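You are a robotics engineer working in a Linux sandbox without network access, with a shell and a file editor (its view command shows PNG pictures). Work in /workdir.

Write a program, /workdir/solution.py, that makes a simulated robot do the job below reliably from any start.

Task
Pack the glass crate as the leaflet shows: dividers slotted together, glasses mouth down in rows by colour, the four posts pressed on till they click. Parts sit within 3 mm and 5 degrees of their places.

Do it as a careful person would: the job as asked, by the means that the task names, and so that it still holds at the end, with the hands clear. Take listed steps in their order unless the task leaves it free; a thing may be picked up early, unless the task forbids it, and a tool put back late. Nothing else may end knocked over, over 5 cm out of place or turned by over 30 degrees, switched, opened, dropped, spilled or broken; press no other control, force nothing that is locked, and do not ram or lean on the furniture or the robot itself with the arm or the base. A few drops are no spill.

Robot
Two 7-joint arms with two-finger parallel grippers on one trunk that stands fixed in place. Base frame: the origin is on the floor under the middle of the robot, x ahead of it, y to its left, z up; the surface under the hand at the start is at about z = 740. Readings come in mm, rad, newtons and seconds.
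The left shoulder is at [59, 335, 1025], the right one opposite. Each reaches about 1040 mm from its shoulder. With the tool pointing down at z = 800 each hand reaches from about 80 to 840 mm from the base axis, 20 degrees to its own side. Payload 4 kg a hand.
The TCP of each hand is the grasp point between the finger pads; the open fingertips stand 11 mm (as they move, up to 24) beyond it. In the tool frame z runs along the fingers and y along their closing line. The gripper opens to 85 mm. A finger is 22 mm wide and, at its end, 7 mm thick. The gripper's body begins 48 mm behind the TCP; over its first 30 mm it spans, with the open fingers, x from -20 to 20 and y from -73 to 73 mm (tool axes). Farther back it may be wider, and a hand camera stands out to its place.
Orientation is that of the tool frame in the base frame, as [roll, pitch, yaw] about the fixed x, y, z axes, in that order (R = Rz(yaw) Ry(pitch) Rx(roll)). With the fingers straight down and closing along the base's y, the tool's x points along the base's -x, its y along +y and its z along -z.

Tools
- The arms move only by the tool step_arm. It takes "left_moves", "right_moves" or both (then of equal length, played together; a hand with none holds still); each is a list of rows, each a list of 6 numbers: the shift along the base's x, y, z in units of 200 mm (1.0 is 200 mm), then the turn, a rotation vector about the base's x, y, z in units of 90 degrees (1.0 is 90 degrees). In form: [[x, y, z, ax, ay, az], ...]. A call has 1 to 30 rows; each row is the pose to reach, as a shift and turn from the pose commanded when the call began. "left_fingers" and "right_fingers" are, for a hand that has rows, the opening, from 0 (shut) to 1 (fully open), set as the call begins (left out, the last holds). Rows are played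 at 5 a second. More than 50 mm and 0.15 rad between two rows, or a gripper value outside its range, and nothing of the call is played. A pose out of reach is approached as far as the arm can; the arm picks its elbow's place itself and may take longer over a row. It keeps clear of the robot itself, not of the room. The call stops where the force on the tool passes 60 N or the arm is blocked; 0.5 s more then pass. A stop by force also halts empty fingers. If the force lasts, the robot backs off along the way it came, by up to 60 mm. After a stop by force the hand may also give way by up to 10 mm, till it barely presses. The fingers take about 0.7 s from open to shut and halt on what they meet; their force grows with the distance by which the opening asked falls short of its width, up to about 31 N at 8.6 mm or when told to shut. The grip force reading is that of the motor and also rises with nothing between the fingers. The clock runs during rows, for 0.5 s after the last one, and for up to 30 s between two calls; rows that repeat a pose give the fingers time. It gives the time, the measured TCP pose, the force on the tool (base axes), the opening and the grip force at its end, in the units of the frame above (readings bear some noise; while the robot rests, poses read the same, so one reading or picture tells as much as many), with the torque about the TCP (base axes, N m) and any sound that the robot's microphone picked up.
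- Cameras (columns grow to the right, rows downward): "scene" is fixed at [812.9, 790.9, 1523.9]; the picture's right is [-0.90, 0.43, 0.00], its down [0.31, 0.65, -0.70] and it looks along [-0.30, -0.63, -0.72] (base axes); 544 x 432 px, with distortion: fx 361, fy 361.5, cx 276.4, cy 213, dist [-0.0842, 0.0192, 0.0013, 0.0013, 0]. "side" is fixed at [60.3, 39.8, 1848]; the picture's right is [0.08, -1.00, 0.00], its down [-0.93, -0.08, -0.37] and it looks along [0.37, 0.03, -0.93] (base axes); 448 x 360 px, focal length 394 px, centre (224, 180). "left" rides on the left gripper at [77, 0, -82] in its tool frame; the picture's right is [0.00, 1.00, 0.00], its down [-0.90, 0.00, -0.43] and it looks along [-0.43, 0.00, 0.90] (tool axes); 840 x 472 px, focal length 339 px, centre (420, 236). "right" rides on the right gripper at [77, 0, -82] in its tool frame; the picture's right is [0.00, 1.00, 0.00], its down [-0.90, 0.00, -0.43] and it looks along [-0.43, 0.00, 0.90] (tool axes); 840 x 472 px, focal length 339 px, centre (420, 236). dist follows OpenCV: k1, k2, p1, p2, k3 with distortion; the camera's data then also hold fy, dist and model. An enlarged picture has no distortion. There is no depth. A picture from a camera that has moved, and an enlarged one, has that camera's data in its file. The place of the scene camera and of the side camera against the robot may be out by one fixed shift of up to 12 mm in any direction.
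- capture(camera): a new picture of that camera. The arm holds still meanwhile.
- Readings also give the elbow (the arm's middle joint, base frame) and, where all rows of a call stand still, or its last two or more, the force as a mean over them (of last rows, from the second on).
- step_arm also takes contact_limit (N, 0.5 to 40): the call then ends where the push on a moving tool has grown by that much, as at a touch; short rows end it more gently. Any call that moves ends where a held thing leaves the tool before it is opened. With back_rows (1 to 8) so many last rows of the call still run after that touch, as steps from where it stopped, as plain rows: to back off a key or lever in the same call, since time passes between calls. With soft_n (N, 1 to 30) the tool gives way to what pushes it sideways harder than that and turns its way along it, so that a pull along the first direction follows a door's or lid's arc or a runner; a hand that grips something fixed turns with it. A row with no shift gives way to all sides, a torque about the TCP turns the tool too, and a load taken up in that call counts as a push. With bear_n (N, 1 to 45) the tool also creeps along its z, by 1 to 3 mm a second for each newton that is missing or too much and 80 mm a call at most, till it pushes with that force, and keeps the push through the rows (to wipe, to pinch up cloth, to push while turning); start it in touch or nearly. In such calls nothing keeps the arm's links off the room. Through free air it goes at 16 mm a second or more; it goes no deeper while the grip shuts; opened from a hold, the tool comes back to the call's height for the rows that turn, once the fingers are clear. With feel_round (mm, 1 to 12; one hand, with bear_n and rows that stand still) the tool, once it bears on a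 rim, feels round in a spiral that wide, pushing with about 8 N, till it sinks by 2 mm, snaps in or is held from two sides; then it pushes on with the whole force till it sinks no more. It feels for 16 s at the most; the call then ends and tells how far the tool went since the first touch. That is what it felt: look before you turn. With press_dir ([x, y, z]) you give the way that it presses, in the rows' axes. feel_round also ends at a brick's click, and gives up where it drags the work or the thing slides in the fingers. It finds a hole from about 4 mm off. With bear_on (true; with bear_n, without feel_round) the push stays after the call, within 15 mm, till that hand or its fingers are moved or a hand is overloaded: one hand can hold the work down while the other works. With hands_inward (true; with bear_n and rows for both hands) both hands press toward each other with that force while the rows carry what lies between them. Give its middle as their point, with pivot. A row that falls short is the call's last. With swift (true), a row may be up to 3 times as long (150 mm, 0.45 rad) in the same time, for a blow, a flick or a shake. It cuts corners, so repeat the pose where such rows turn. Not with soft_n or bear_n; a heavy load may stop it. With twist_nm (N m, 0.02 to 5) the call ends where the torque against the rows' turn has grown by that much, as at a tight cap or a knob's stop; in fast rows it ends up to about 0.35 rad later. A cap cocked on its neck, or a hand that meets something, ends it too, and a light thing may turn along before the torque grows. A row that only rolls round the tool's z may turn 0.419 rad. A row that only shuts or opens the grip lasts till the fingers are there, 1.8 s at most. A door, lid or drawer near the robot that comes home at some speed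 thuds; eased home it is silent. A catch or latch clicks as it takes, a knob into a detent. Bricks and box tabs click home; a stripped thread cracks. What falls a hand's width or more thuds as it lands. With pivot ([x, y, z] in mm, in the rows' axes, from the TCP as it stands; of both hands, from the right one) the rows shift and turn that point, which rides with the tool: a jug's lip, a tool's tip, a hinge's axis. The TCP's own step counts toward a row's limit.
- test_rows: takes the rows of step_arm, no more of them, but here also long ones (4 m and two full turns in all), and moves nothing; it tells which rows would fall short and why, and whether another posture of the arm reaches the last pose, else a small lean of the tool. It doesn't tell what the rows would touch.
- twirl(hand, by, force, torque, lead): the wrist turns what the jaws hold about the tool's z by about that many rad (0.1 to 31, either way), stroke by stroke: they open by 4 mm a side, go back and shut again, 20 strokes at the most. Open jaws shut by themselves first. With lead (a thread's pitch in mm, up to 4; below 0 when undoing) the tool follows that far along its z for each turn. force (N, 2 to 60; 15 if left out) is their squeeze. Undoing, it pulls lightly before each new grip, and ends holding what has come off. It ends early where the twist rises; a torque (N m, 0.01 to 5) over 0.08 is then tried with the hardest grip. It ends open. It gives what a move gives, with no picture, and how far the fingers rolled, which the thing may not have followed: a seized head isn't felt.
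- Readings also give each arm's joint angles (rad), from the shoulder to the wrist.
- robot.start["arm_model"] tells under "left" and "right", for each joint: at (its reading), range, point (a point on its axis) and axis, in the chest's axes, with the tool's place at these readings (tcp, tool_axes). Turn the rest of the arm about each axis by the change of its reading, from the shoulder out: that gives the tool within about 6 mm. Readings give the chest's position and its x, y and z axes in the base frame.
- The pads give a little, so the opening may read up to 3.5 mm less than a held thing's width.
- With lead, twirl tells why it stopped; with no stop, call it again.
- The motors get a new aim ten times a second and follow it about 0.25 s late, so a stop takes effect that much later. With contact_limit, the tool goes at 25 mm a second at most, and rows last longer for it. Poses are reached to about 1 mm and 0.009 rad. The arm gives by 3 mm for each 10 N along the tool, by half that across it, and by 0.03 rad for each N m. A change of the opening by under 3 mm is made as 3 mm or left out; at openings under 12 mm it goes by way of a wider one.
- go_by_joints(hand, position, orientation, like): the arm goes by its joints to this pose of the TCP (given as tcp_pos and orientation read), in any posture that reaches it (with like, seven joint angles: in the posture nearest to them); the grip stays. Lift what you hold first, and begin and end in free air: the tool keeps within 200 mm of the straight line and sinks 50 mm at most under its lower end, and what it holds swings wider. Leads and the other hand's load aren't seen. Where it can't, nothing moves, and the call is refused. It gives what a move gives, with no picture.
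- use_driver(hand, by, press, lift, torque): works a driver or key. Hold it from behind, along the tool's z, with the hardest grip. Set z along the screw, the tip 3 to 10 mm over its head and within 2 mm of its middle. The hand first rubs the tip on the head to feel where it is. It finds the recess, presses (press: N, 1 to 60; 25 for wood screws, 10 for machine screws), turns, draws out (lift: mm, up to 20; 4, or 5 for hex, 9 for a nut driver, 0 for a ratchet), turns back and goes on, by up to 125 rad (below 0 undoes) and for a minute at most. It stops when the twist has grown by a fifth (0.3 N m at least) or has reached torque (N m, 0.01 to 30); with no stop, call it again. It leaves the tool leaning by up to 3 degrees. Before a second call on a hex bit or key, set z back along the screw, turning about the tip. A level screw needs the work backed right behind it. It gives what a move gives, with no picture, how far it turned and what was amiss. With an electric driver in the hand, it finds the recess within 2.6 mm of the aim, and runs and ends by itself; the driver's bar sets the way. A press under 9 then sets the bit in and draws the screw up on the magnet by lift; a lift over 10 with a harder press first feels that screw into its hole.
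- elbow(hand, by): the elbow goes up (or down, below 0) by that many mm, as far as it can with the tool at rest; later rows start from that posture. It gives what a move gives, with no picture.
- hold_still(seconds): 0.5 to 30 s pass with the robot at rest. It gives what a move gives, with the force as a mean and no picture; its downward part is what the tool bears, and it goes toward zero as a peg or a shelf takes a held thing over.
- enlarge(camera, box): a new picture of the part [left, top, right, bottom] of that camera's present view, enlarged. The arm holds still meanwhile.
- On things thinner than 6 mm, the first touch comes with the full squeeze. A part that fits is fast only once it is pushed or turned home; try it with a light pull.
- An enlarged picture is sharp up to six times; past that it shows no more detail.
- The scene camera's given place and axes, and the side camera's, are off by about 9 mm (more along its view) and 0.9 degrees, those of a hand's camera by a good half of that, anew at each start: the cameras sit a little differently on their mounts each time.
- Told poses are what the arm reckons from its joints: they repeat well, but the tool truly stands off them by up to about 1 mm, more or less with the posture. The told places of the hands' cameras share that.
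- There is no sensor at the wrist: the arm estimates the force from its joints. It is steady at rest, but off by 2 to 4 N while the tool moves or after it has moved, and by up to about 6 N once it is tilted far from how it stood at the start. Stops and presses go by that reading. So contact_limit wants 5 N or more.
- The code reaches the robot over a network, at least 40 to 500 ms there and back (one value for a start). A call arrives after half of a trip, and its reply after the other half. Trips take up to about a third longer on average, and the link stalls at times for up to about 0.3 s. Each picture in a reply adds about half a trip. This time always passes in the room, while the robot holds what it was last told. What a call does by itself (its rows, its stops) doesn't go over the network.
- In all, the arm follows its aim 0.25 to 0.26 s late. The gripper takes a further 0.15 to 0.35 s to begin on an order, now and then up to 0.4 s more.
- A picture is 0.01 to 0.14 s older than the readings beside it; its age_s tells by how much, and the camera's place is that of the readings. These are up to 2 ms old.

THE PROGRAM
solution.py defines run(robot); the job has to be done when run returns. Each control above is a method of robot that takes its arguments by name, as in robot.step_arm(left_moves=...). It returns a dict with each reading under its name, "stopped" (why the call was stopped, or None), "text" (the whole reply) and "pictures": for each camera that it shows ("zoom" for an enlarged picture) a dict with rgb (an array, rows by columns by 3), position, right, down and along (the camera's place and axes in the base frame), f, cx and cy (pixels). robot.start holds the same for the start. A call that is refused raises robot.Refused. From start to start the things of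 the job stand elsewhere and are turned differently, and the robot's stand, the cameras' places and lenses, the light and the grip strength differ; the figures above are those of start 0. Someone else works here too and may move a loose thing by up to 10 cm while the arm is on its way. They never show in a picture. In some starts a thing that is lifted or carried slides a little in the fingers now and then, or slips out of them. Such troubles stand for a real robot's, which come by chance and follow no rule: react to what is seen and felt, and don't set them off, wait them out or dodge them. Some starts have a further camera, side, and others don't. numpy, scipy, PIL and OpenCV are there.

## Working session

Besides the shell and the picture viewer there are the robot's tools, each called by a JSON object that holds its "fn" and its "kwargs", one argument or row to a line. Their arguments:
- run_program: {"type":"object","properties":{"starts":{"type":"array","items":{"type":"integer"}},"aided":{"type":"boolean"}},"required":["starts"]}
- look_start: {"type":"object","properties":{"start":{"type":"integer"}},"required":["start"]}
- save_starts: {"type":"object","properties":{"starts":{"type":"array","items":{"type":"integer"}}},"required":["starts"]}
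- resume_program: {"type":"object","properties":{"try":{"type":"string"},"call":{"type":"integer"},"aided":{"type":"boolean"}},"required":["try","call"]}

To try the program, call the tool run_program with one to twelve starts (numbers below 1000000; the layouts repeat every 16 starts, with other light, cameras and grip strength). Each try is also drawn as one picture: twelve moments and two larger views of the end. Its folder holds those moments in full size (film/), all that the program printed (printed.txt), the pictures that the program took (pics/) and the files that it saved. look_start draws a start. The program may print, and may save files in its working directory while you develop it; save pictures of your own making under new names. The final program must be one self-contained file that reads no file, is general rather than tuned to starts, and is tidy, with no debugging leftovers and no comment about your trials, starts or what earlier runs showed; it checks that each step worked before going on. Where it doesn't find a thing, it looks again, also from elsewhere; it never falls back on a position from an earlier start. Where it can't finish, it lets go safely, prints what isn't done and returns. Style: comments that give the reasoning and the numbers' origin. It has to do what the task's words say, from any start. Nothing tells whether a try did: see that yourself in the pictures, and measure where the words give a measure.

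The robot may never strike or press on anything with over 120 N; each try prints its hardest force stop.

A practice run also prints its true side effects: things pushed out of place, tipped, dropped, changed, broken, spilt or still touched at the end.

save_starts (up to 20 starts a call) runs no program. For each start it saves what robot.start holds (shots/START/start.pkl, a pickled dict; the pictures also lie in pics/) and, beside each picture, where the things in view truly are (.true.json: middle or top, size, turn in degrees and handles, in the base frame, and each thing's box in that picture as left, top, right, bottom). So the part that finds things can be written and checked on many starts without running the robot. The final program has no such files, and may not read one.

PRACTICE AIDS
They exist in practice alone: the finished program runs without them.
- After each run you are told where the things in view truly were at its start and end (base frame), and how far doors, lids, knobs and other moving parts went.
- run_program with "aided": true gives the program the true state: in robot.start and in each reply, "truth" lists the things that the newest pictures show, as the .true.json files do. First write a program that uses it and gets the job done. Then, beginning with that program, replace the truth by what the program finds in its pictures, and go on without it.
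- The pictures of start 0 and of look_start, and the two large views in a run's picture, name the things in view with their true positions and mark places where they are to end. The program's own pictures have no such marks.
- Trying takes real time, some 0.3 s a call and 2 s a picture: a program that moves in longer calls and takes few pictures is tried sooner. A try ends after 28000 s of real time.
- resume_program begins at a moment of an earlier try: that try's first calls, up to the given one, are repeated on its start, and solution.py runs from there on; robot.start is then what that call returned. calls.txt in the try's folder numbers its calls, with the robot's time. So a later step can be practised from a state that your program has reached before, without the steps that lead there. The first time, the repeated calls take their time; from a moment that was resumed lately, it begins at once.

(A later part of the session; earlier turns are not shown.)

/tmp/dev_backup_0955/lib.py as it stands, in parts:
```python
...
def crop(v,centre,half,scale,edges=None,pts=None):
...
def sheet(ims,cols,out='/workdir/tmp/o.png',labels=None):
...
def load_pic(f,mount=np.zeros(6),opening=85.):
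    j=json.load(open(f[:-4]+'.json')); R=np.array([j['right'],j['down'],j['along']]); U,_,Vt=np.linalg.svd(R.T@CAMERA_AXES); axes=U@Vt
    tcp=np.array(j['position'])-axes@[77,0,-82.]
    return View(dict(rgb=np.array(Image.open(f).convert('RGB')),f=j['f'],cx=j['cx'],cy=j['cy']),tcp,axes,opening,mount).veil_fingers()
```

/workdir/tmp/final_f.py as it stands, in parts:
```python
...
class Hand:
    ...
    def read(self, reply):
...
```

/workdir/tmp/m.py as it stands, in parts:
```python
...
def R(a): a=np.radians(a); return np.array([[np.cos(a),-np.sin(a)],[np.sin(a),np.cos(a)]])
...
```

{"fn": "run_program", "kwargs": {
  "starts": [8008,17017,252,253,254,255,30030,31031,32032,33033,34034,35035]
}}

```text
start 8008: the program ran to its end; ended at 1096 s after 538 calls; force stops 0; side effects: none; picture: runs/035_start8008/film.png
truly, at the start (base frame, mm): glass crate middle [596.0, -23.0, 768.0], turned -89.0 degrees; white divider middle [605.0, 281.0, 766.0], turned -81.0 degrees; black divider middle [714.0, 299.0, 766.0], turned -81.0 degrees; white divider middle [551.0, 272.0, 766.0], turned -81.0 degrees; black divider middle [660.0, 290.0, 766.0], turned -81.0 degrees; green glass middle [464.0, -242.0, 781.0], turned -85.0 degrees; green glass middle [552.0, -426.0, 781.0], turned -87.0 degrees; green glass middle [843.0, -374.0, 773.0], turned 155.0 degrees; orange glass middle [479.0, -418.0, 781.0], turned -85.0 degrees; orange glass middle [574.0, -225.0, 781.0], turned -31.0 degrees; orange glass middle [678.0, -256.0, 781.0], turned -136.0 degrees; blue glass middle [500.0, -329.0, 781.0], turned 13.0 degrees; blue glass middle [571.0, -321.0, 781.0], turned -85.0 degrees; blue glass middle [679.0, -400.0, 781.0], turned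 -85.0 degrees; stacking post middle [484.0, 361.0, 759.0], turned -110.0 degrees; stacking post middle [493.0, 320.0, 759.0], turned 158.0 degrees
truly, at the end (base frame, mm): glass crate middle [596.0, -23.0, 768.0], turned -89.0 degrees; white divider middle [596.0, 9.0, 765.0], turned 1.0 degrees; black divider middle [628.0, -22.0, 765.0], turned -90.0 degrees; white divider middle [596.0, -54.0, 765.0], turned 1.0 degrees; black divider middle [564.0, -23.0, 765.0], turned -89.0 degrees; green glass middle [660.0, -23.0, 780.0], turned -14.0 degrees; green glass middle [659.0, 42.0, 780.0], turned -57.0 degrees; green glass middle [660.0, -86.0, 780.0], turned 122.0 degrees; orange glass middle [596.0, -87.0, 780.0], turned -10.0 degrees; orange glass middle [595.0, -23.0, 780.0], turned -1.0 degrees; orange glass middle [595.0, 41.0, 780.0], turned -91.0 degrees; blue glass middle [531.0, 41.0, 780.0], turned 59.0 degrees; blue glass middle [533.0, -24.0, 780.0], turned -49.0 degrees; blue glass middle [532.0, -89.0, 780.0], turned -35.0 degrees; stacking post middle [703.0, -127.0, 808.0], turned -18.0 degrees; stacking post middle [700.0, 85.0, 808.0], turned 132.0 degrees
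Setback: the green glass slipped out of the fingers.
Setback: the green glass isn't where it was.
The crate is packed.

start 17017: the program ran to its end; ended at 1013 s after 501 calls; force stops 0; side effects: none; picture: runs/035_start17017/film.png
truly, at the start (base frame, mm): glass crate middle [522.0, 25.0, 768.0], turned -92.0 degrees; white divider middle [516.0, 305.0, 766.0], turned -93.0 degrees; black divider middle [626.0, 299.0, 766.0], turned -93.0 degrees; white divider middle [461.0, 308.0, 766.0], turned -93.0 degrees; black divider middle [571.0, 302.0, 766.0], turned -93.0 degrees; green glass middle [403.0, -173.0, 781.0], turned -34.0 degrees; green glass middle [490.0, -363.0, 781.0], turned -90.0 degrees; green glass middle [569.0, -268.0, 781.0], turned 89.0 degrees; orange glass middle [365.0, -360.0, 781.0], turned 92.0 degrees; orange glass middle [490.0, -187.0, 781.0], turned -90.0 degrees; orange glass middle [721.0, -176.0, 773.0], turned -70.0 degrees; blue glass middle [390.0, -275.0, 781.0], turned -90.0 degrees; blue glass middle [490.0, -275.0, 781.0], turned -90.0 degrees; blue glass middle [718.0, -268.0, 773.0], turned 111.0 degrees; stacking post middle [398.0, 533.0, 751.0], turned 114.0 degrees; stacking post middle [396.0, 322.0, 759.0], turned -14.0 degrees
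truly, at the end (base frame, mm): glass crate middle [522.0, 25.0, 768.0], turned -92.0 degrees; white divider middle [523.0, 58.0, 765.0], turned -2.0 degrees; black divider middle [554.0, 25.0, 765.0], turned -92.0 degrees; white divider middle [521.0, -7.0, 765.0], turned 178.0 degrees; black divider middle [490.0, 26.0, 765.0], turned -92.0 degrees; green glass middle [584.0, -41.0, 780.0], turned -5.0 degrees; green glass middle [586.0, 22.0, 780.0], turned -62.0 degrees; green glass middle [589.0, 87.0, 780.0], turned 147.0 degrees; orange glass middle [520.0, -39.0, 780.0], turned -16.0 degrees; orange glass middle [525.0, 89.0, 780.0], turned -47.0 degrees; orange glass middle [523.0, 25.0, 780.0], turned -57.0 degrees; blue glass middle [458.0, 28.0, 780.0], turned -77.0 degrees; blue glass middle [460.0, 91.0, 780.0], turned -62.0 degrees; blue glass middle [456.0, -37.0, 780.0], turned -132.0 degrees; stacking post middle [412.0, -77.0, 808.0], turned 142.0 degrees; stacking post middle [632.0, 127.0, 808.0], turned -146.0 degrees
Setback: the white divider isn't where it was.
The crate is packed.

start 252: the program ran to its end; ended at 1183 s after 525 calls; force stops 0; side effects: none; picture: runs/035_start252/film.png
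truly, at the start (base frame, mm): glass crate middle [388.0, -5.0, 768.0], turned -87.0 degrees; white divider middle [414.0, 293.0, 766.0], turned -93.0 degrees; black divider middle [524.0, 287.0, 766.0], turned -93.0 degrees; white divider middle [359.0, 297.0, 766.0], turned -93.0 degrees; black divider middle [469.0, 290.0, 766.0], turned -93.0 degrees; green glass middle [264.0, -233.0, 781.0], turned -86.0 degrees; green glass middle [377.0, -401.0, 781.0], turned -86.0 degrees; green glass middle [455.0, -279.0, 781.0], turned 152.0 degrees; orange glass middle [258.0, -407.0, 781.0], turned 15.0 degrees; orange glass middle [364.0, -226.0, 781.0], turned -86.0 degrees; orange glass middle [643.0, -220.0, 773.0], turned 69.0 degrees; blue glass middle [271.0, -321.0, 781.0], turned -86.0 degrees; blue glass middle [371.0, -313.0, 781.0], turned -86.0 degrees; blue glass middle [459.0, -401.0, 781.0], turned 39.0 degrees; stacking post middle [223.0, 368.0, 751.0], turned 165.0 degrees; stacking post middle [291.0, 331.0, 768.0], turned -93.0 degrees
truly, at the end (base frame, mm): glass crate middle [388.0, -5.0, 768.0], turned -87.0 degrees; white divider middle [387.0, 27.0, 765.0], turned 3.0 degrees; black divider middle [421.0, -4.0, 765.0], turned -87.0 degrees; white divider middle [390.0, -38.0, 765.0], turned 3.0 degrees; black divider middle [356.0, -8.0, 765.0], turned -87.0 degrees; green glass middle [456.0, -65.0, 780.0], turned 96.0 degrees; green glass middle [452.0, -2.0, 780.0], turned 22.0 degrees; green glass middle [449.0, 62.0, 780.0], turned -176.0 degrees; orange glass middle [392.0, -68.0, 780.0], turned 93.0 degrees; orange glass middle [388.0, -5.0, 780.0], turned 52.0 degrees; orange glass middle [385.0, 58.0, 780.0], turned 117.0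 degrees; blue glass middle [328.0, -72.0, 780.0], turned -67.0 degrees; blue glass middle [325.0, -8.0, 780.0], turned 83.0 degrees; blue glass middle [320.0, 55.0, 780.0], turned 102.0 degrees; stacking post middle [500.0, -105.0, 808.0], turned -158.0 degrees; stacking post middle [489.0, 107.0, 808.0], turned 75.0 degrees
The crate is packed.

start 253: the program ran to its end; ended at 1083 s after 545 calls; force stops 0; side effects: none; picture: runs/035_start253/film.png
truly, at the start (base frame, mm): glass crate middle [534.0, 73.0, 768.0], turned -15.0 degrees; white divider middle [552.0, 413.0, 766.0], turned -96.0 degrees; black divider middle [661.0, 401.0, 766.0], turned -96.0 degrees; white divider middle [497.0, 419.0, 766.0], turned -96.0 degrees; black divider middle [606.0, 407.0, 766.0], turned -96.0 degrees; green glass middle [432.0, -157.0, 781.0], turned -94.0 degrees; green glass middle [521.0, -339.0, 781.0], turned -94.0 degrees; green glass middle [613.0, -246.0, 781.0], turned 172.0 degrees; orange glass middle [450.0, -334.0, 781.0], turned 89.0 degrees; orange glass middle [532.0, -164.0, 781.0], turned -94.0 degrees; orange glass middle [632.0, -170.0, 781.0], turned -94.0 degrees; blue glass middle [427.0, -245.0, 781.0], turned -94.0 degrees; blue glass middle [526.0, -251.0, 781.0], turned -94.0 degrees; blue glass middle [790.0, -193.0, 773.0], turned 48.0 degrees; stacking post middle [370.0, 524.0, 751.0], turned 168.0 degrees; stacking post middle [458.0, 456.0, 759.0], turned 12.0 degrees
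truly, at the end (base frame, mm): glass crate middle [534.0, 73.0, 768.0], turned -15.0 degrees; white divider middle [565.0, 65.0, 765.0], turned 75.0 degrees; black divider middle [543.0, 104.0, 765.0], turned 165.0 degrees; white divider middle [503.0, 82.0, 765.0], turned 75.0 degrees; black divider middle [526.0, 42.0, 765.0], turned 165.0 degrees; green glass middle [613.0, 120.0, 780.0], turned -34.0 degrees; green glass middle [550.0, 136.0, 780.0], turned -18.0 degrees; green glass middle [489.0, 152.0, 780.0], turned -66.0 degrees; orange glass middle [533.0, 73.0, 780.0], turned 119.0 degrees; orange glass middle [596.0, 56.0, 780.0], turned -108.0 degrees; orange glass middle [471.0, 90.0, 780.0], turned -93.0 degrees; blue glass middle [517.0, 11.0, 780.0], turned -49.0 degrees; blue glass middle [455.0, 28.0, 780.0], turned -78.0 degrees; blue glass middle [579.0, -5.0, 780.0], turned -27.0 degrees; stacking post middle [664.0, 148.0, 808.0], turned -158.0 degrees; stacking post middle [459.0, 203.0, 808.0], turned 51.0 degrees
Setback: the green glass isn't where it was.
The crate is packed.

start 254: the program ran to its end; ended at 1098 s after 516 calls; force stops 0; side effects: none; picture: runs/035_start254/film.png
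truly, at the start (base frame, mm): glass crate middle [489.0, -28.0, 768.0], turned -87.0 degrees; white divider middle [469.0, 277.0, 766.0], turned -83.0 degrees; black divider middle [578.0, 290.0, 766.0], turned -83.0 degrees; white divider middle [415.0, 271.0, 766.0], turned -83.0 degrees; black divider middle [524.0, 283.0, 766.0], turned -83.0 degrees; green glass middle [340.0, -260.0, 781.0], turned -90.0 degrees; green glass middle [491.0, -451.0, 781.0], turned -63.0 degrees; green glass middle [559.0, -341.0, 781.0], turned -90.0 degrees; orange glass middle [340.0, -436.0, 781.0], turned -90.0 degrees; orange glass middle [440.0, -260.0, 781.0], turned -90.0 degrees; orange glass middle [680.0, -188.0, 773.0], turned -125.0 degrees; blue glass middle [362.0, -347.0, 781.0], turned 103.0 degrees; blue glass middle [440.0, -348.0, 781.0], turned -90.0 degrees; blue glass middle [688.0, -317.0, 773.0], turned -97.0 degrees; stacking post middle [316.0, 376.0, 759.0], turned 47.0 degrees; stacking post middle [358.0, 271.0, 759.0], turned 176.0 degrees
truly, at the end (base frame, mm): glass crate middle [489.0, -28.0, 768.0], turned -87.0 degrees; white divider middle [487.0, 4.0, 765.0], turned 3.0 degrees; black divider middle [521.0, -26.0, 765.0], turned -87.0 degrees; white divider middle [491.0, -60.0, 765.0], turned 4.0 degrees; black divider middle [457.0, -30.0, 765.0], turned -86.0 degrees; green glass middle [556.0, -89.0, 780.0], turned 108.0 degrees; green glass middle [553.0, -24.0, 780.0], turned -11.0 degrees; green glass middle [549.0, 40.0, 780.0], turned -11.0 degrees; orange glass middle [493.0, -92.0, 780.0], turned 94.0 degrees; orange glass middle [489.0, -28.0, 780.0], turned -57.0 degrees; orange glass middle [485.0, 36.0, 780.0],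 turned -77.0 degrees; blue glass middle [429.0, -96.0, 780.0], turned -76.0 degrees; blue glass middle [425.0, -32.0, 780.0], turned -41.0 degrees; blue glass middle [420.0, 33.0, 780.0], turned -48.0 degrees; stacking post middle [389.0, -140.0, 808.0], turned 37.0 degrees; stacking post middle [377.0, 72.0, 808.0], turned -115.0 degrees
Setback: the red post slipped out of the fingers.
The crate is packed.

start 255: the program ran to its end; ended at 1284 s after 571 calls; force stops 0; side effects: none; picture: runs/035_start255/film.png
truly, at the start (base frame, mm): glass crate middle [468.0, 22.0, 768.0], turned -88.0 degrees; white divider middle [473.0, 327.0, 766.0], turned -89.0 degrees; black divider middle [583.0, 328.0, 766.0], turned -89.0 degrees; white divider middle [418.0, 327.0, 766.0], turned -89.0 degrees; black divider middle [528.0, 328.0, 766.0], turned -89.0 degrees; green glass middle [322.0, -190.0, 781.0], turned -93.0 degrees; green glass middle [411.0, -371.0, 781.0], turned -93.0 degrees; green glass middle [512.0, -307.0, 781.0], turned -178.0 degrees; orange glass middle [311.0, -365.0, 781.0], turned -93.0 degrees; orange glass middle [422.0, -196.0, 781.0], turned -93.0 degrees; orange glass middle [669.0, -215.0, 773.0], turned 135.0 degrees; blue glass middle [363.0, -266.0, 781.0], turned 159.0 degrees; blue glass middle [438.0, -270.0, 781.0], turned -178.0 degrees; blue glass middle [524.0, -385.0, 781.0], turned -92.0 degrees; stacking post middle [290.0, 472.0, 751.0], turned -164.0 degrees; stacking post middle [335.0, 334.0, 759.0], turned 112.0 degrees
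truly, at the end (base frame, mm): glass crate middle [468.0, 22.0, 768.0], turned -88.0 degrees; white divider middle [467.0, 54.0, 765.0], turned 2.0 degrees; black divider middle [501.0, 23.0, 765.0], turned -88.0 degrees; white divider middle [470.0, -11.0, 765.0], turned -178.0 degrees; black divider middle [436.0, 21.0, 765.0], turned -88.0 degrees; green glass middle [535.0, -40.0, 780.0], turned -61.0 degrees; green glass middle [531.0, 25.0, 780.0], turned -16.0 degrees; green glass middle [531.0, 88.0, 780.0], turned -176.0 degrees; orange glass middle [470.0, -42.0, 780.0], turned 105.0 degrees; orange glass middle [468.0, 22.0, 780.0], turned -77.0 degrees; orange glass middle [466.0, 86.0, 780.0], turned -178.0 degrees; blue glass middle [406.0, -44.0, 780.0], turned -160.0 degrees; blue glass middle [404.0, 20.0, 780.0], turned -163.0 degrees; blue glass middle [401.0, 83.0, 780.0], turned -46.0 degrees; stacking post middle [366.0, -88.0, 808.0], turned 115.0 degrees; stacking post middle [570.0, 132.0, 808.0], turned 103.0 degrees
Setback: the blue glass isn't where it was.
Setback: the red post slipped out of the fingers.
The crate is packed.

start 30030: the program ran to its end; ended at 1122 s after 608 calls; force stops 0; side effects: none; picture: runs/035_start30030/film.png
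truly, at the start (base frame, mm): glass crate middle [489.0, -27.0, 768.0], turned -87.0 degrees; white divider middle [469.0, 277.0, 766.0], turned -83.0 degrees; black divider middle [578.0, 290.0, 766.0], turned -83.0 degrees; white divider middle [414.0, 271.0, 766.0], turned -83.0 degrees; black divider middle [524.0, 283.0, 766.0], turned -83.0 degrees; green glass middle [340.0, -260.0, 781.0], turned -90.0 degrees; green glass middle [491.0, -451.0, 781.0], turned -63.0 degrees; green glass middle [559.0, -340.0, 781.0], turned -90.0 degrees; orange glass middle [340.0, -436.0, 781.0], turned -90.0 degrees; orange glass middle [440.0, -260.0, 781.0], turned -90.0 degrees; orange glass middle [680.0, -188.0, 773.0], turned -125.0 degrees; blue glass middle [362.0, -347.0, 781.0], turned 103.0 degrees; blue glass middle [440.0, -348.0, 781.0], turned -90.0 degrees; blue glass middle [688.0, -316.0, 773.0], turned -97.0 degrees; stacking post middle [316.0, 376.0, 759.0], turned 47.0 degrees; stacking post middle [358.0, 271.0, 759.0], turned 176.0 degrees
truly, at the end (base frame, mm): glass crate middle [489.0, -28.0, 768.0], turned -87.0 degrees; white divider middle [487.0, 5.0, 765.0], turned 3.0 degrees; black divider middle [521.0, -26.0, 765.0], turned -87.0 degrees; white divider middle [491.0, -60.0, 765.0], turned -177.0 degrees; black divider middle [457.0, -30.0, 765.0], turned -87.0 degrees; green glass middle [557.0, -87.0, 780.0], turned -39.0 degrees; green glass middle [553.0, -23.0, 780.0], turned -14.0 degrees; green glass middle [550.0, 41.0, 780.0], turned -2.0 degrees; orange glass middle [492.0, -91.0, 780.0], turned 93.0 degrees; orange glass middle [485.0, 36.0, 780.0], turned -41.0 degrees; orange glass middle [489.0, -27.0, 780.0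], turned -91.0 degrees; blue glass middle [429.0, -95.0, 780.0], turned -88.0 degrees; blue glass middle [425.0, -32.0, 780.0], turned -56.0 degrees; blue glass middle [421.0, 33.0, 780.0], turned -48.0 degrees; stacking post middle [389.0, -140.0, 808.0], turned 45.0 degrees; stacking post middle [377.0, 72.0, 808.0], turned -121.0 degrees
Setback: the white divider slipped out of the fingers.
Setback: the black divider slipped out of the fingers.
Setback: the blue glass slipped out of the fingers.
The crate is packed.

start 31031: the program ran to its end; ended at 1123 s after 549 calls; force stops 0; side effects: none; picture: runs/035_start31031/film.png
truly, at the start (base frame, mm): glass crate middle [613.0, 84.0, 768.0], turned 175.0 degrees; white divider middle [605.0, 375.0, 766.0], turned -90.0 degrees; black divider middle [715.0, 375.0, 766.0], turned -90.0 degrees; white divider middle [550.0, 375.0, 766.0], turned -90.0 degrees; black divider middle [660.0, 375.0, 766.0], turned -90.0 degrees; green glass middle [477.0, -165.0, 781.0], turned -84.0 degrees; green glass middle [596.0, -328.0, 781.0], turned -84.0 degrees; green glass middle [663.0, -227.0, 781.0], turned -135.0 degrees; orange glass middle [512.0, -325.0, 781.0], turned 170.0 degrees; orange glass middle [576.0, -154.0, 781.0], turned -84.0 degrees; orange glass middle [676.0, -142.0, 781.0], turned -84.0 degrees; blue glass middle [487.0, -252.0, 781.0], turned -84.0 degrees; blue glass middle [586.0, -241.0, 781.0], turned -84.0 degrees; blue glass middle [850.0, -237.0, 773.0], turned -19.0 degrees; stacking post middle [474.0, 443.0, 759.0], turned 134.0 degrees; stacking post middle [452.0, 406.0, 759.0], turned 25.0 degrees
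truly, at the end (base frame, mm): glass crate middle [612.0, 85.0, 768.0], turned 175.0 degrees; white divider middle [581.0, 88.0, 765.0], turned 85.0 degrees; black divider middle [610.0, 53.0, 765.0], turned -5.0 degrees; white divider middle [645.0, 82.0, 765.0], turned 85.0 degrees; black divider middle [616.0, 117.0, 765.0], turned 175.0 degrees; green glass middle [543.0, 27.0, 780.0], turned -58.0 degrees; green glass middle [605.0, 21.0, 780.0], turned -29.0 degrees; green glass middle [670.0, 16.0, 780.0], turned -95.0 degrees; orange glass middle [548.0, 91.0, 780.0], turned 136.0 degrees; orange glass middle [612.0, 85.0, 780.0], turned -59.0 degrees; orange glass middle [677.0, 80.0, 780.0], turned -44.0 degrees; blue glass middle [554.0, 154.0, 780.0], turned -119.0 degrees; blue glass middle [618.0, 148.0, 780.0], turned -13.0 degrees; blue glass middle [683.0, 144.0, 780.0], turned 51.0 degrees; stacking post middle [727.0, 181.0, 808.0], turned -65.0 degrees; stacking post middle [498.0, -12.0, 808.0], turned -136.0 degrees
Setback: the red post isn't where it was.
The crate is packed.

start 32032: the program ran to its end; ended at 970 s after 531 calls; force stops 0; side effects: none; picture: runs/035_start32032/film.png
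truly, at the start (base frame, mm): glass crate middle [470.0, 57.0, 768.0], turned 2.0 degrees; white divider middle [473.0, 340.0, 766.0], turned -94.0 degrees; black divider middle [582.0, 332.0, 766.0], turned -94.0 degrees; white divider middle [418.0, 344.0, 766.0], turned -94.0 degrees; black divider middle [528.0, 336.0, 766.0], turned -94.0 degrees; green glass middle [337.0, -124.0, 781.0], turned -113.0 degrees; green glass middle [440.0, -313.0, 781.0], turned -90.0 degrees; green glass middle [690.0, -284.0, 773.0], turned -149.0 degrees; orange glass middle [340.0, -313.0, 781.0], turned -90.0 degrees; orange glass middle [440.0, -137.0, 781.0], turned -90.0 degrees; orange glass middle [540.0, -137.0, 781.0], turned -90.0 degrees; blue glass middle [340.0, -225.0, 781.0], turned -90.0 degrees; blue glass middle [440.0, -225.0, 781.0], turned -90.0 degrees; blue glass middle [509.0, -321.0, 781.0], turned -94.0 degrees; stacking post middle [392.0, 432.0, 759.0], turned 108.0 degrees; stacking post middle [373.0, 356.0, 759.0], turned -83.0 degrees
truly, at the end (base frame, mm): glass crate middle [470.0, 57.0, 768.0], turned 2.0 degrees; white divider middle [437.0, 56.0, 765.0], turned 92.0 degrees; black divider middle [469.0, 90.0, 765.0], turned -178.0 degrees; white divider middle [502.0, 58.0, 765.0], turned 92.0 degrees; black divider middle [470.0, 25.0, 765.0], turned -178.0 degrees; green glass middle [532.0, 123.0, 780.0], turned -21.0 degrees; green glass middle [468.0, 121.0, 780.0], turned -29.0 degrees; green glass middle [404.0, 119.0, 780.0], turned -102.0 degrees; orange glass middle [533.0, 59.0, 780.0], turned -178.0 degrees; orange glass middle [405.0, 54.0, 780.0], turned -88.0 degrees; orange glass middle [470.0, 57.0, 780.0],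 turned -59.0 degrees; blue glass middle [536.0, -5.0, 780.0], turned -58.0 degrees; blue glass middle [471.0, -7.0, 780.0], turned -40.0 degrees; blue glass middle [408.0, -9.0, 780.0], turned -47.0 degrees; stacking post middle [367.0, -52.0, 808.0], turned 58.0 degrees; stacking post middle [361.0, 160.0, 808.0], turned 51.0 degrees
Setback: the blue glass isn't where it was.
The crate is packed.

start 33033: the program ran to its end; ended at 1046 s after 489 calls; force stops 0; side effects: none; picture: runs/035_start33033/film.png
truly, at the start (base frame, mm): glass crate middle [522.0, 25.0, 768.0], turned -92.0 degrees; white divider middle [516.0, 305.0, 766.0], turned -93.0 degrees; black divider middle [626.0, 299.0, 766.0], turned -93.0 degrees; white divider middle [461.0, 308.0, 766.0], turned -93.0 degrees; black divider middle [571.0, 302.0, 766.0], turned -93.0 degrees; green glass middle [403.0, -173.0, 781.0], turned -34.0 degrees; green glass middle [490.0, -363.0, 781.0], turned -90.0 degrees; green glass middle [569.0, -268.0, 781.0], turned 89.0 degrees; orange glass middle [365.0, -360.0, 781.0], turned 92.0 degrees; orange glass middle [490.0, -187.0, 781.0], turned -90.0 degrees; orange glass middle [721.0, -176.0, 773.0], turned -70.0 degrees; blue glass middle [390.0, -275.0, 781.0], turned -90.0 degrees; blue glass middle [490.0, -275.0, 781.0], turned -90.0 degrees; blue glass middle [718.0, -268.0, 773.0], turned 111.0 degrees; stacking post middle [398.0, 533.0, 751.0], turned 114.0 degrees; stacking post middle [396.0, 322.0, 759.0], turned -14.0 degrees
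truly, at the end (base frame, mm): glass crate middle [522.0, 25.0, 768.0], turned -92.0 degrees; white divider middle [521.0, -8.0, 765.0], turned -2.0 degrees; black divider middle [554.0, 23.0, 765.0], turned -92.0 degrees; white divider middle [523.0, 57.0, 765.0], turned -2.0 degrees; black divider middle [490.0, 25.0, 765.0], turned -92.0 degrees; green glass middle [583.0, -41.0, 780.0], turned -5.0 degrees; green glass middle [586.0, 23.0, 780.0], turned -62.0 degrees; green glass middle [588.0, 87.0, 780.0], turned 102.0 degrees; orange glass middle [519.0, -40.0, 780.0], turned -76.0 degrees; orange glass middle [524.0, 88.0, 780.0], turned -47.0 degrees; orange glass middle [521.0, 24.0, 780.0], turned -57.0 degrees; blue glass middle [458.0, 28.0, 780.0], turned -17.0 degrees; blue glass middle [460.0, 91.0, 780.0], turned -62.0 degrees; blue glass middle [456.0, -38.0, 780.0], turned -131.0 degrees; stacking post middle [412.0, -77.0, 808.0], turned 94.0 degrees; stacking post middle [631.0, 127.0, 808.0], turned -148.0 degrees
The crate is packed.

start 34034: the program ran to its end; ended at 905 s after 504 calls; force stops 0; side effects: none; picture: runs/035_start34034/film.png
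truly, at the start (base frame, mm): glass crate middle [538.0, 66.0, 768.0], turned -8.0 degrees; white divider middle [560.0, 364.0, 766.0], turned -87.0 degrees; black divider middle [669.0, 370.0, 766.0], turned -87.0 degrees; white divider middle [505.0, 361.0, 766.0], turned -87.0 degrees; black divider middle [614.0, 367.0, 766.0], turned -87.0 degrees; green glass middle [411.0, -143.0, 781.0], turned -179.0 degrees; green glass middle [610.0, -389.0, 773.0], turned 170.0 degrees; green glass middle [640.0, -225.0, 781.0], turned -90.0 degrees; orange glass middle [439.0, -387.0, 773.0], turned 131.0 degrees; orange glass middle [540.0, -137.0, 781.0], turned -90.0 degrees; orange glass middle [640.0, -137.0, 781.0], turned -90.0 degrees; blue glass middle [452.0, -251.0, 781.0], turned -91.0 degrees; blue glass middle [565.0, -228.0, 781.0], turned 23.0 degrees; blue glass middle [863.0, -226.0, 773.0], turned -130.0 degrees; stacking post middle [347.0, 515.0, 751.0], turned 134.0 degrees; stacking post middle [409.0, 348.0, 759.0], turned 110.0 degrees
truly, at the end (base frame, mm): glass crate middle [537.0, 66.0, 768.0], turned -8.0 degrees; white divider middle [570.0, 62.0, 765.0], turned 82.0 degrees; black divider middle [542.0, 97.0, 765.0], turned 172.0 degrees; white divider middle [506.0, 71.0, 765.0], turned 82.0 degrees; black divider middle [533.0, 34.0, 765.0], turned 172.0 degrees; green glass middle [483.0, 138.0, 780.0], turned -157.0 degrees; green glass middle [610.0, 121.0, 780.0], turned -108.0 degrees; green glass middle [546.0, 129.0, 780.0], turned -68.0 degrees; orange glass middle [602.0, 57.0, 780.0], turned -117.0 degrees; orange glass middle [538.0, 66.0, 780.0], turned -67.0 degrees; orange glass middle [474.0, 75.0, 780.0],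 turned -82.0 degrees; blue glass middle [465.0, 11.0, 780.0], turned -68.0 degrees; blue glass middle [527.0, 3.0, 780.0], turned 61.0 degrees; blue glass middle [592.0, -6.0, 780.0], turned -63.0 degrees; stacking post middle [447.0, 185.0, 808.0], turned -83.0 degrees; stacking post middle [628.0, -54.0, 808.0], turned -153.0 degrees
The crate is packed.

start 35035: the program ran to its end; ended at 1126 s after 552 calls; force stops 0; side effects: none; picture: runs/035_start35035/film.png
truly, at the start (base frame, mm): glass crate middle [495.0, 113.0, 768.0], turned -94.0 degrees; white divider middle [506.0, 422.0, 766.0], turned -91.0 degrees; black divider middle [616.0, 420.0, 766.0], turned -91.0 degrees; white divider middle [451.0, 423.0, 766.0], turned -91.0 degrees; black divider middle [561.0, 421.0, 766.0], turned -91.0 degrees; green glass middle [381.0, -116.0, 781.0], turned -95.0 degrees; green glass middle [475.0, -312.0, 781.0], turned 170.0 degrees; green glass middle [580.0, -160.0, 781.0], turned -4.0 degrees; orange glass middle [348.0, -272.0, 781.0], turned -13.0 degrees; orange glass middle [470.0, -115.0, 781.0], turned 133.0 degrees; orange glass middle [712.0, -115.0, 773.0], turned 122.0 degrees; blue glass middle [373.0, -204.0, 781.0], turned -95.0 degrees; blue glass middle [483.0, -205.0, 781.0], turned -62.0 degrees; blue glass middle [587.0, -272.0, 781.0], turned 52.0 degrees; stacking post middle [349.0, 535.0, 759.0], turned -101.0 degrees; stacking post middle [389.0, 431.0, 759.0], turned -69.0 degrees
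truly, at the end (base frame, mm): glass crate middle [495.0, 113.0, 768.0], turned -94.0 degrees; white divider middle [492.0, 81.0, 765.0], turned 176.0 degrees; black divider middle [527.0, 111.0, 765.0], turned 86.0 degrees; white divider middle [497.0, 145.0, 765.0], turned 176.0 degrees; black divider middle [462.0, 115.0, 765.0], turned 86.0 degrees; green glass middle [554.0, 43.0, 780.0], turned -85.0 degrees; green glass middle [559.0, 108.0, 780.0], turned 151.0 degrees; green glass middle [564.0, 173.0, 780.0], turned -23.0 degrees; orange glass middle [490.0, 49.0, 780.0], turned 133.0 degrees; orange glass middle [495.0, 114.0, 780.0], turned 144.0 degrees; orange glass middle [499.0, 177.0, 780.0], turned 148.0 degrees; blue glass middle [426.0, 54.0, 780.0], turned -24.0 degrees; blue glass middle [435.0, 181.0, 780.0], turned -36.0 degrees; blue glass middle [430.0, 118.0, 780.0], turned 78.0 degrees; stacking post middle [593.0, 0.0, 808.0], turned -150.0 degrees; stacking post middle [608.0, 211.0, 808.0], turned 77.0 degrees
Setback: the red post isn't where it was.
Setback: the red post isn't where it was.
The crate is packed.
```

```bash
cd /workdir && python3 - <<'E'
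s=open('tmp/m.py').read()
new='''D={
8008:[(596,-23,-89),[(596,9),(628,-22),(596,-54),(564,-23)],[(660,-23),(659,42),(660,-86),(596,-87),(595,-23),(595,41),(531,41),(533,-24),(532,-89)],[(703,-127),(700,85)]],
17017:[(522,25,-92),[(523,58),(554,25),(521,-7),(490,26)],[(584,-41),(586,22),(589,87),(520,-39),(525,89),(523,25),(458,28),(460,91),(456,-37)],[(412,-77),(632,127)]],
252:[(388,-5,-87),[(387,27),(421,-4),(390,-38),(356,-8)],[(456,-65),(452,-2),(449,62),(392,-68),(388,-5),(385,58),(328,-72),(325,-8),(320,55)],[(500,-105),(489,107)]],
253:[(534,73,-15),[(565,65),(543,104),(503,82),(526,42)],[(613,120),(550,136),(489,152),(533,73),(596,56),(471,90),(517,11),(455,28),(579,-5)],[(664,148),(459,203)]],
254:[(489,-28,-87),[(487,4),(521,-26),(491,-60),(457,-30)],[(556,-89),(553,-24),(549,40),(493,-92),(489,-28),(485,36),(429,-96),(425,-32),(420,33)],[(389,-140),(377,72)]],
255:[(468,22,-88),[(467,54),(501,23),(470,-11),(436,21)],[(535,-40),(531,25),(531,88),(470,-42),(468,22),(466,86),(406,-44),(404,20),(401,83)],[(366,-88),(570,132)]],
30030:[(489,-28,-87),[(487,5),(521,-26),(491,-60),(457,-30)],[(557,-87),(553,-23),(550,41),(492,-91),(485,36),(489,-27),(429,-95),(425,-32),(421,33)],[(389,-140),(377,72)]],
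31031:[(612,85,175),[(581,88),(610,53),(645,82),(616,117)],[(543,27),(605,21),(670,16),(548,91),(612,85),(677,80),(554,154),(618,148),(683,144)],[(727,181),(498,-12)]],
32032:[(470,57,2),[(437,56),(469,90),(502,58),(470,25)],[(532,123),(468,121),(404,119),(533,59),(405,54),(470,57),(536,-5),(471,-7),(408,-9)],[(367,-52),(361,160)]],
33033:[(522,25,-92),[(521,-8),(554,23),(523,57),(490,25)],[(583,-41),(586,23),(588,87),(519,-40),(524,88),(521,24),(458,28),(460,91),(456,-38)],[(412,-77),(631,127)]],
34034:[(537,66,-8),[(570,62),(542,97),(506,71),(533,34)],[(483,138),(610,121),(546,129),(602,57),(538,66),(474,75),(465,11),(527,3),(592,-6)],[(447,185),(628,-54)]],
35035:[(495,113,-94),[(492,81),(527,111),(497,145),(462,115)],[(554,43),(559,108),(564,173),(490,49),(495,114),(499,177),(426,54),(435,181),(430,118)],[(593,0),(608,211)]]}
'''
s=s[:s.index('D={')]+new+s[s.index('def R('):]
open('tmp/m.py','w').write(s)
E
python3 tmp/m.py
cat > tmp/a.py <<'E'
exec(open('/workdir/dev/lib.py').read())
C={8008:(596,-23),17017:(522,25),252:(388,-5),253:(534,73),254:(489,-28),255:(468,22),30030:(489,-28),31031:(612,85),32032:(470,57),33033:(522,25),34034:(537,66),35035:(495,113)}
ims=[]
for s,c in C.items():
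    v=load_pic(sorted(glob.glob(f'runs/035_start{s}/pics/*_right.png'))[-2])
    ims.append(crop(v,(*c,790),(270,225),0.6))
sheet(ims,4,labels=list(C))
E
python3 tmp/a.py
echo; grep -l slipped runs/03[45]_*/printed.txt | wc -l; cat runs/03[45]_*/printed.txt | grep -c slipped; grep -l "isn't where it was\|didn't close\|wasn't seen where" runs/03[45]_*/printed.txt | wc -l; grep -l "The crate is packed" runs/03[45]_*/printed.txt | wc -l; cmp solution.py tmp/final_f.py && cmp solution.py runs/035_start35035/solution.py && echo unchanged; sed -n 1,45p solution.py; grep -n -i "start [0-9]\|trial\|run [0-9]\|debug" solution.py
```

```text
8008 glass max 1.7 divider 1.0 post 0.1 rows ok True 9 white across True
17017 glass max 1.0 divider 1.2 post 0.1 rows ok True 9 white across True
252 glass max 1.6 divider 1.8 post 0.3 rows ok True 9 white across True
253 glass max 1.7 divider 0.6 post 0.2 rows ok True 9 white across True
254 glass max 1.6 divider 0.3 post 0.2 rows ok True 9 white across True
255 glass max 1.6 divider 1.3 post 0.1 rows ok True 9 white across True
30030 glass max 1.8 divider 1.2 post 0.2 rows ok True 9 white across True
31031 glass max 1.9 divider 1.0 post 0.3 rows ok True 9 white across True
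32032 glass max 1.6 divider 1.0 post 0.1 rows ok True 9 white across True
33033 glass max 1.4 divider 1.2 post 0.3 rows ok True 9 white across True
34034 glass max 1.8 divider 1.2 post 0.2 rows ok True 9 white across True
35035 glass max 1.7 divider 1.0 post 0.3 rows ok True 9 white across True

8
12
14
23
unchanged
"""Packs the glass crate: dividers, glasses by colour, stacking posts.

Lengths are in mm, angles in degrees, forces in N, and places in the base frame
unless a comment says otherwise.
"""
import contextlib
import copy
import itertools

import cv2
import numpy as np
from scipy.ndimage import uniform_filter
from scipy.spatial.transform import Rotation

# ---------------------------------------------------------------------------
# The robot (from its data sheet, and from pictures of one hand by the other)
# ---------------------------------------------------------------------------
TABLE = 740.0
FULLY_OPEN = 85.0
SHOULDER = {"left": np.array([59.0, 335.0, 1025.0]), "right": np.array([59.0, -335.0, 1025.0])}
WRIST_BACK = 310.0          # wrist joint to TCP, by the arm's model
CAMERA_PLACE = np.array([77.0, 0.0, -81.0])                       # tool frame
CAMERA_AXES = np.array([[0.0, 1.0, 0.0], [-0.9024, 0.0, -0.431], [-0.431, 0.0, 0.9024]])
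UP = np.array([0.0, 0.0, 1.0])


class Setback(Exception):
    """A step didn't work; it may be tried again."""


def turn_z(angle):
    c, s = np.cos(np.radians(angle)), np.sin(np.radians(angle))
    return np.array([[c, -s, 0.0], [s, c, 0.0], [0.0, 0.0, 1.0]])


def turn_y(angle):
    c, s = np.cos(np.radians(angle)), np.sin(np.radians(angle))
    return np.array([[c, 0.0, s], [0.0, 1.0, 0.0], [-s, 0.0, c]])


def turned_by(vector):
    return Rotation.from_rotvec(vector, degrees=True).as_matrix()


def heading(angle):
```

View /workdir/tmp/o.png

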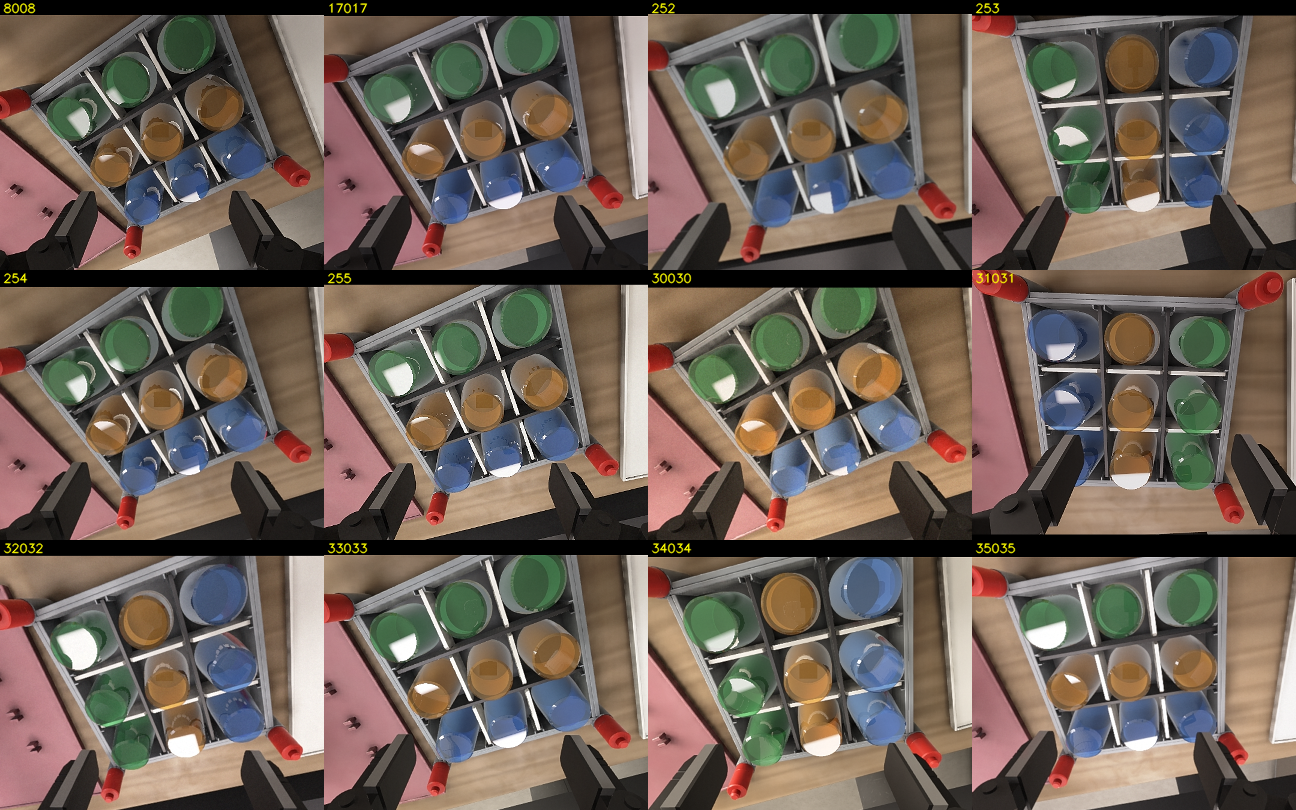

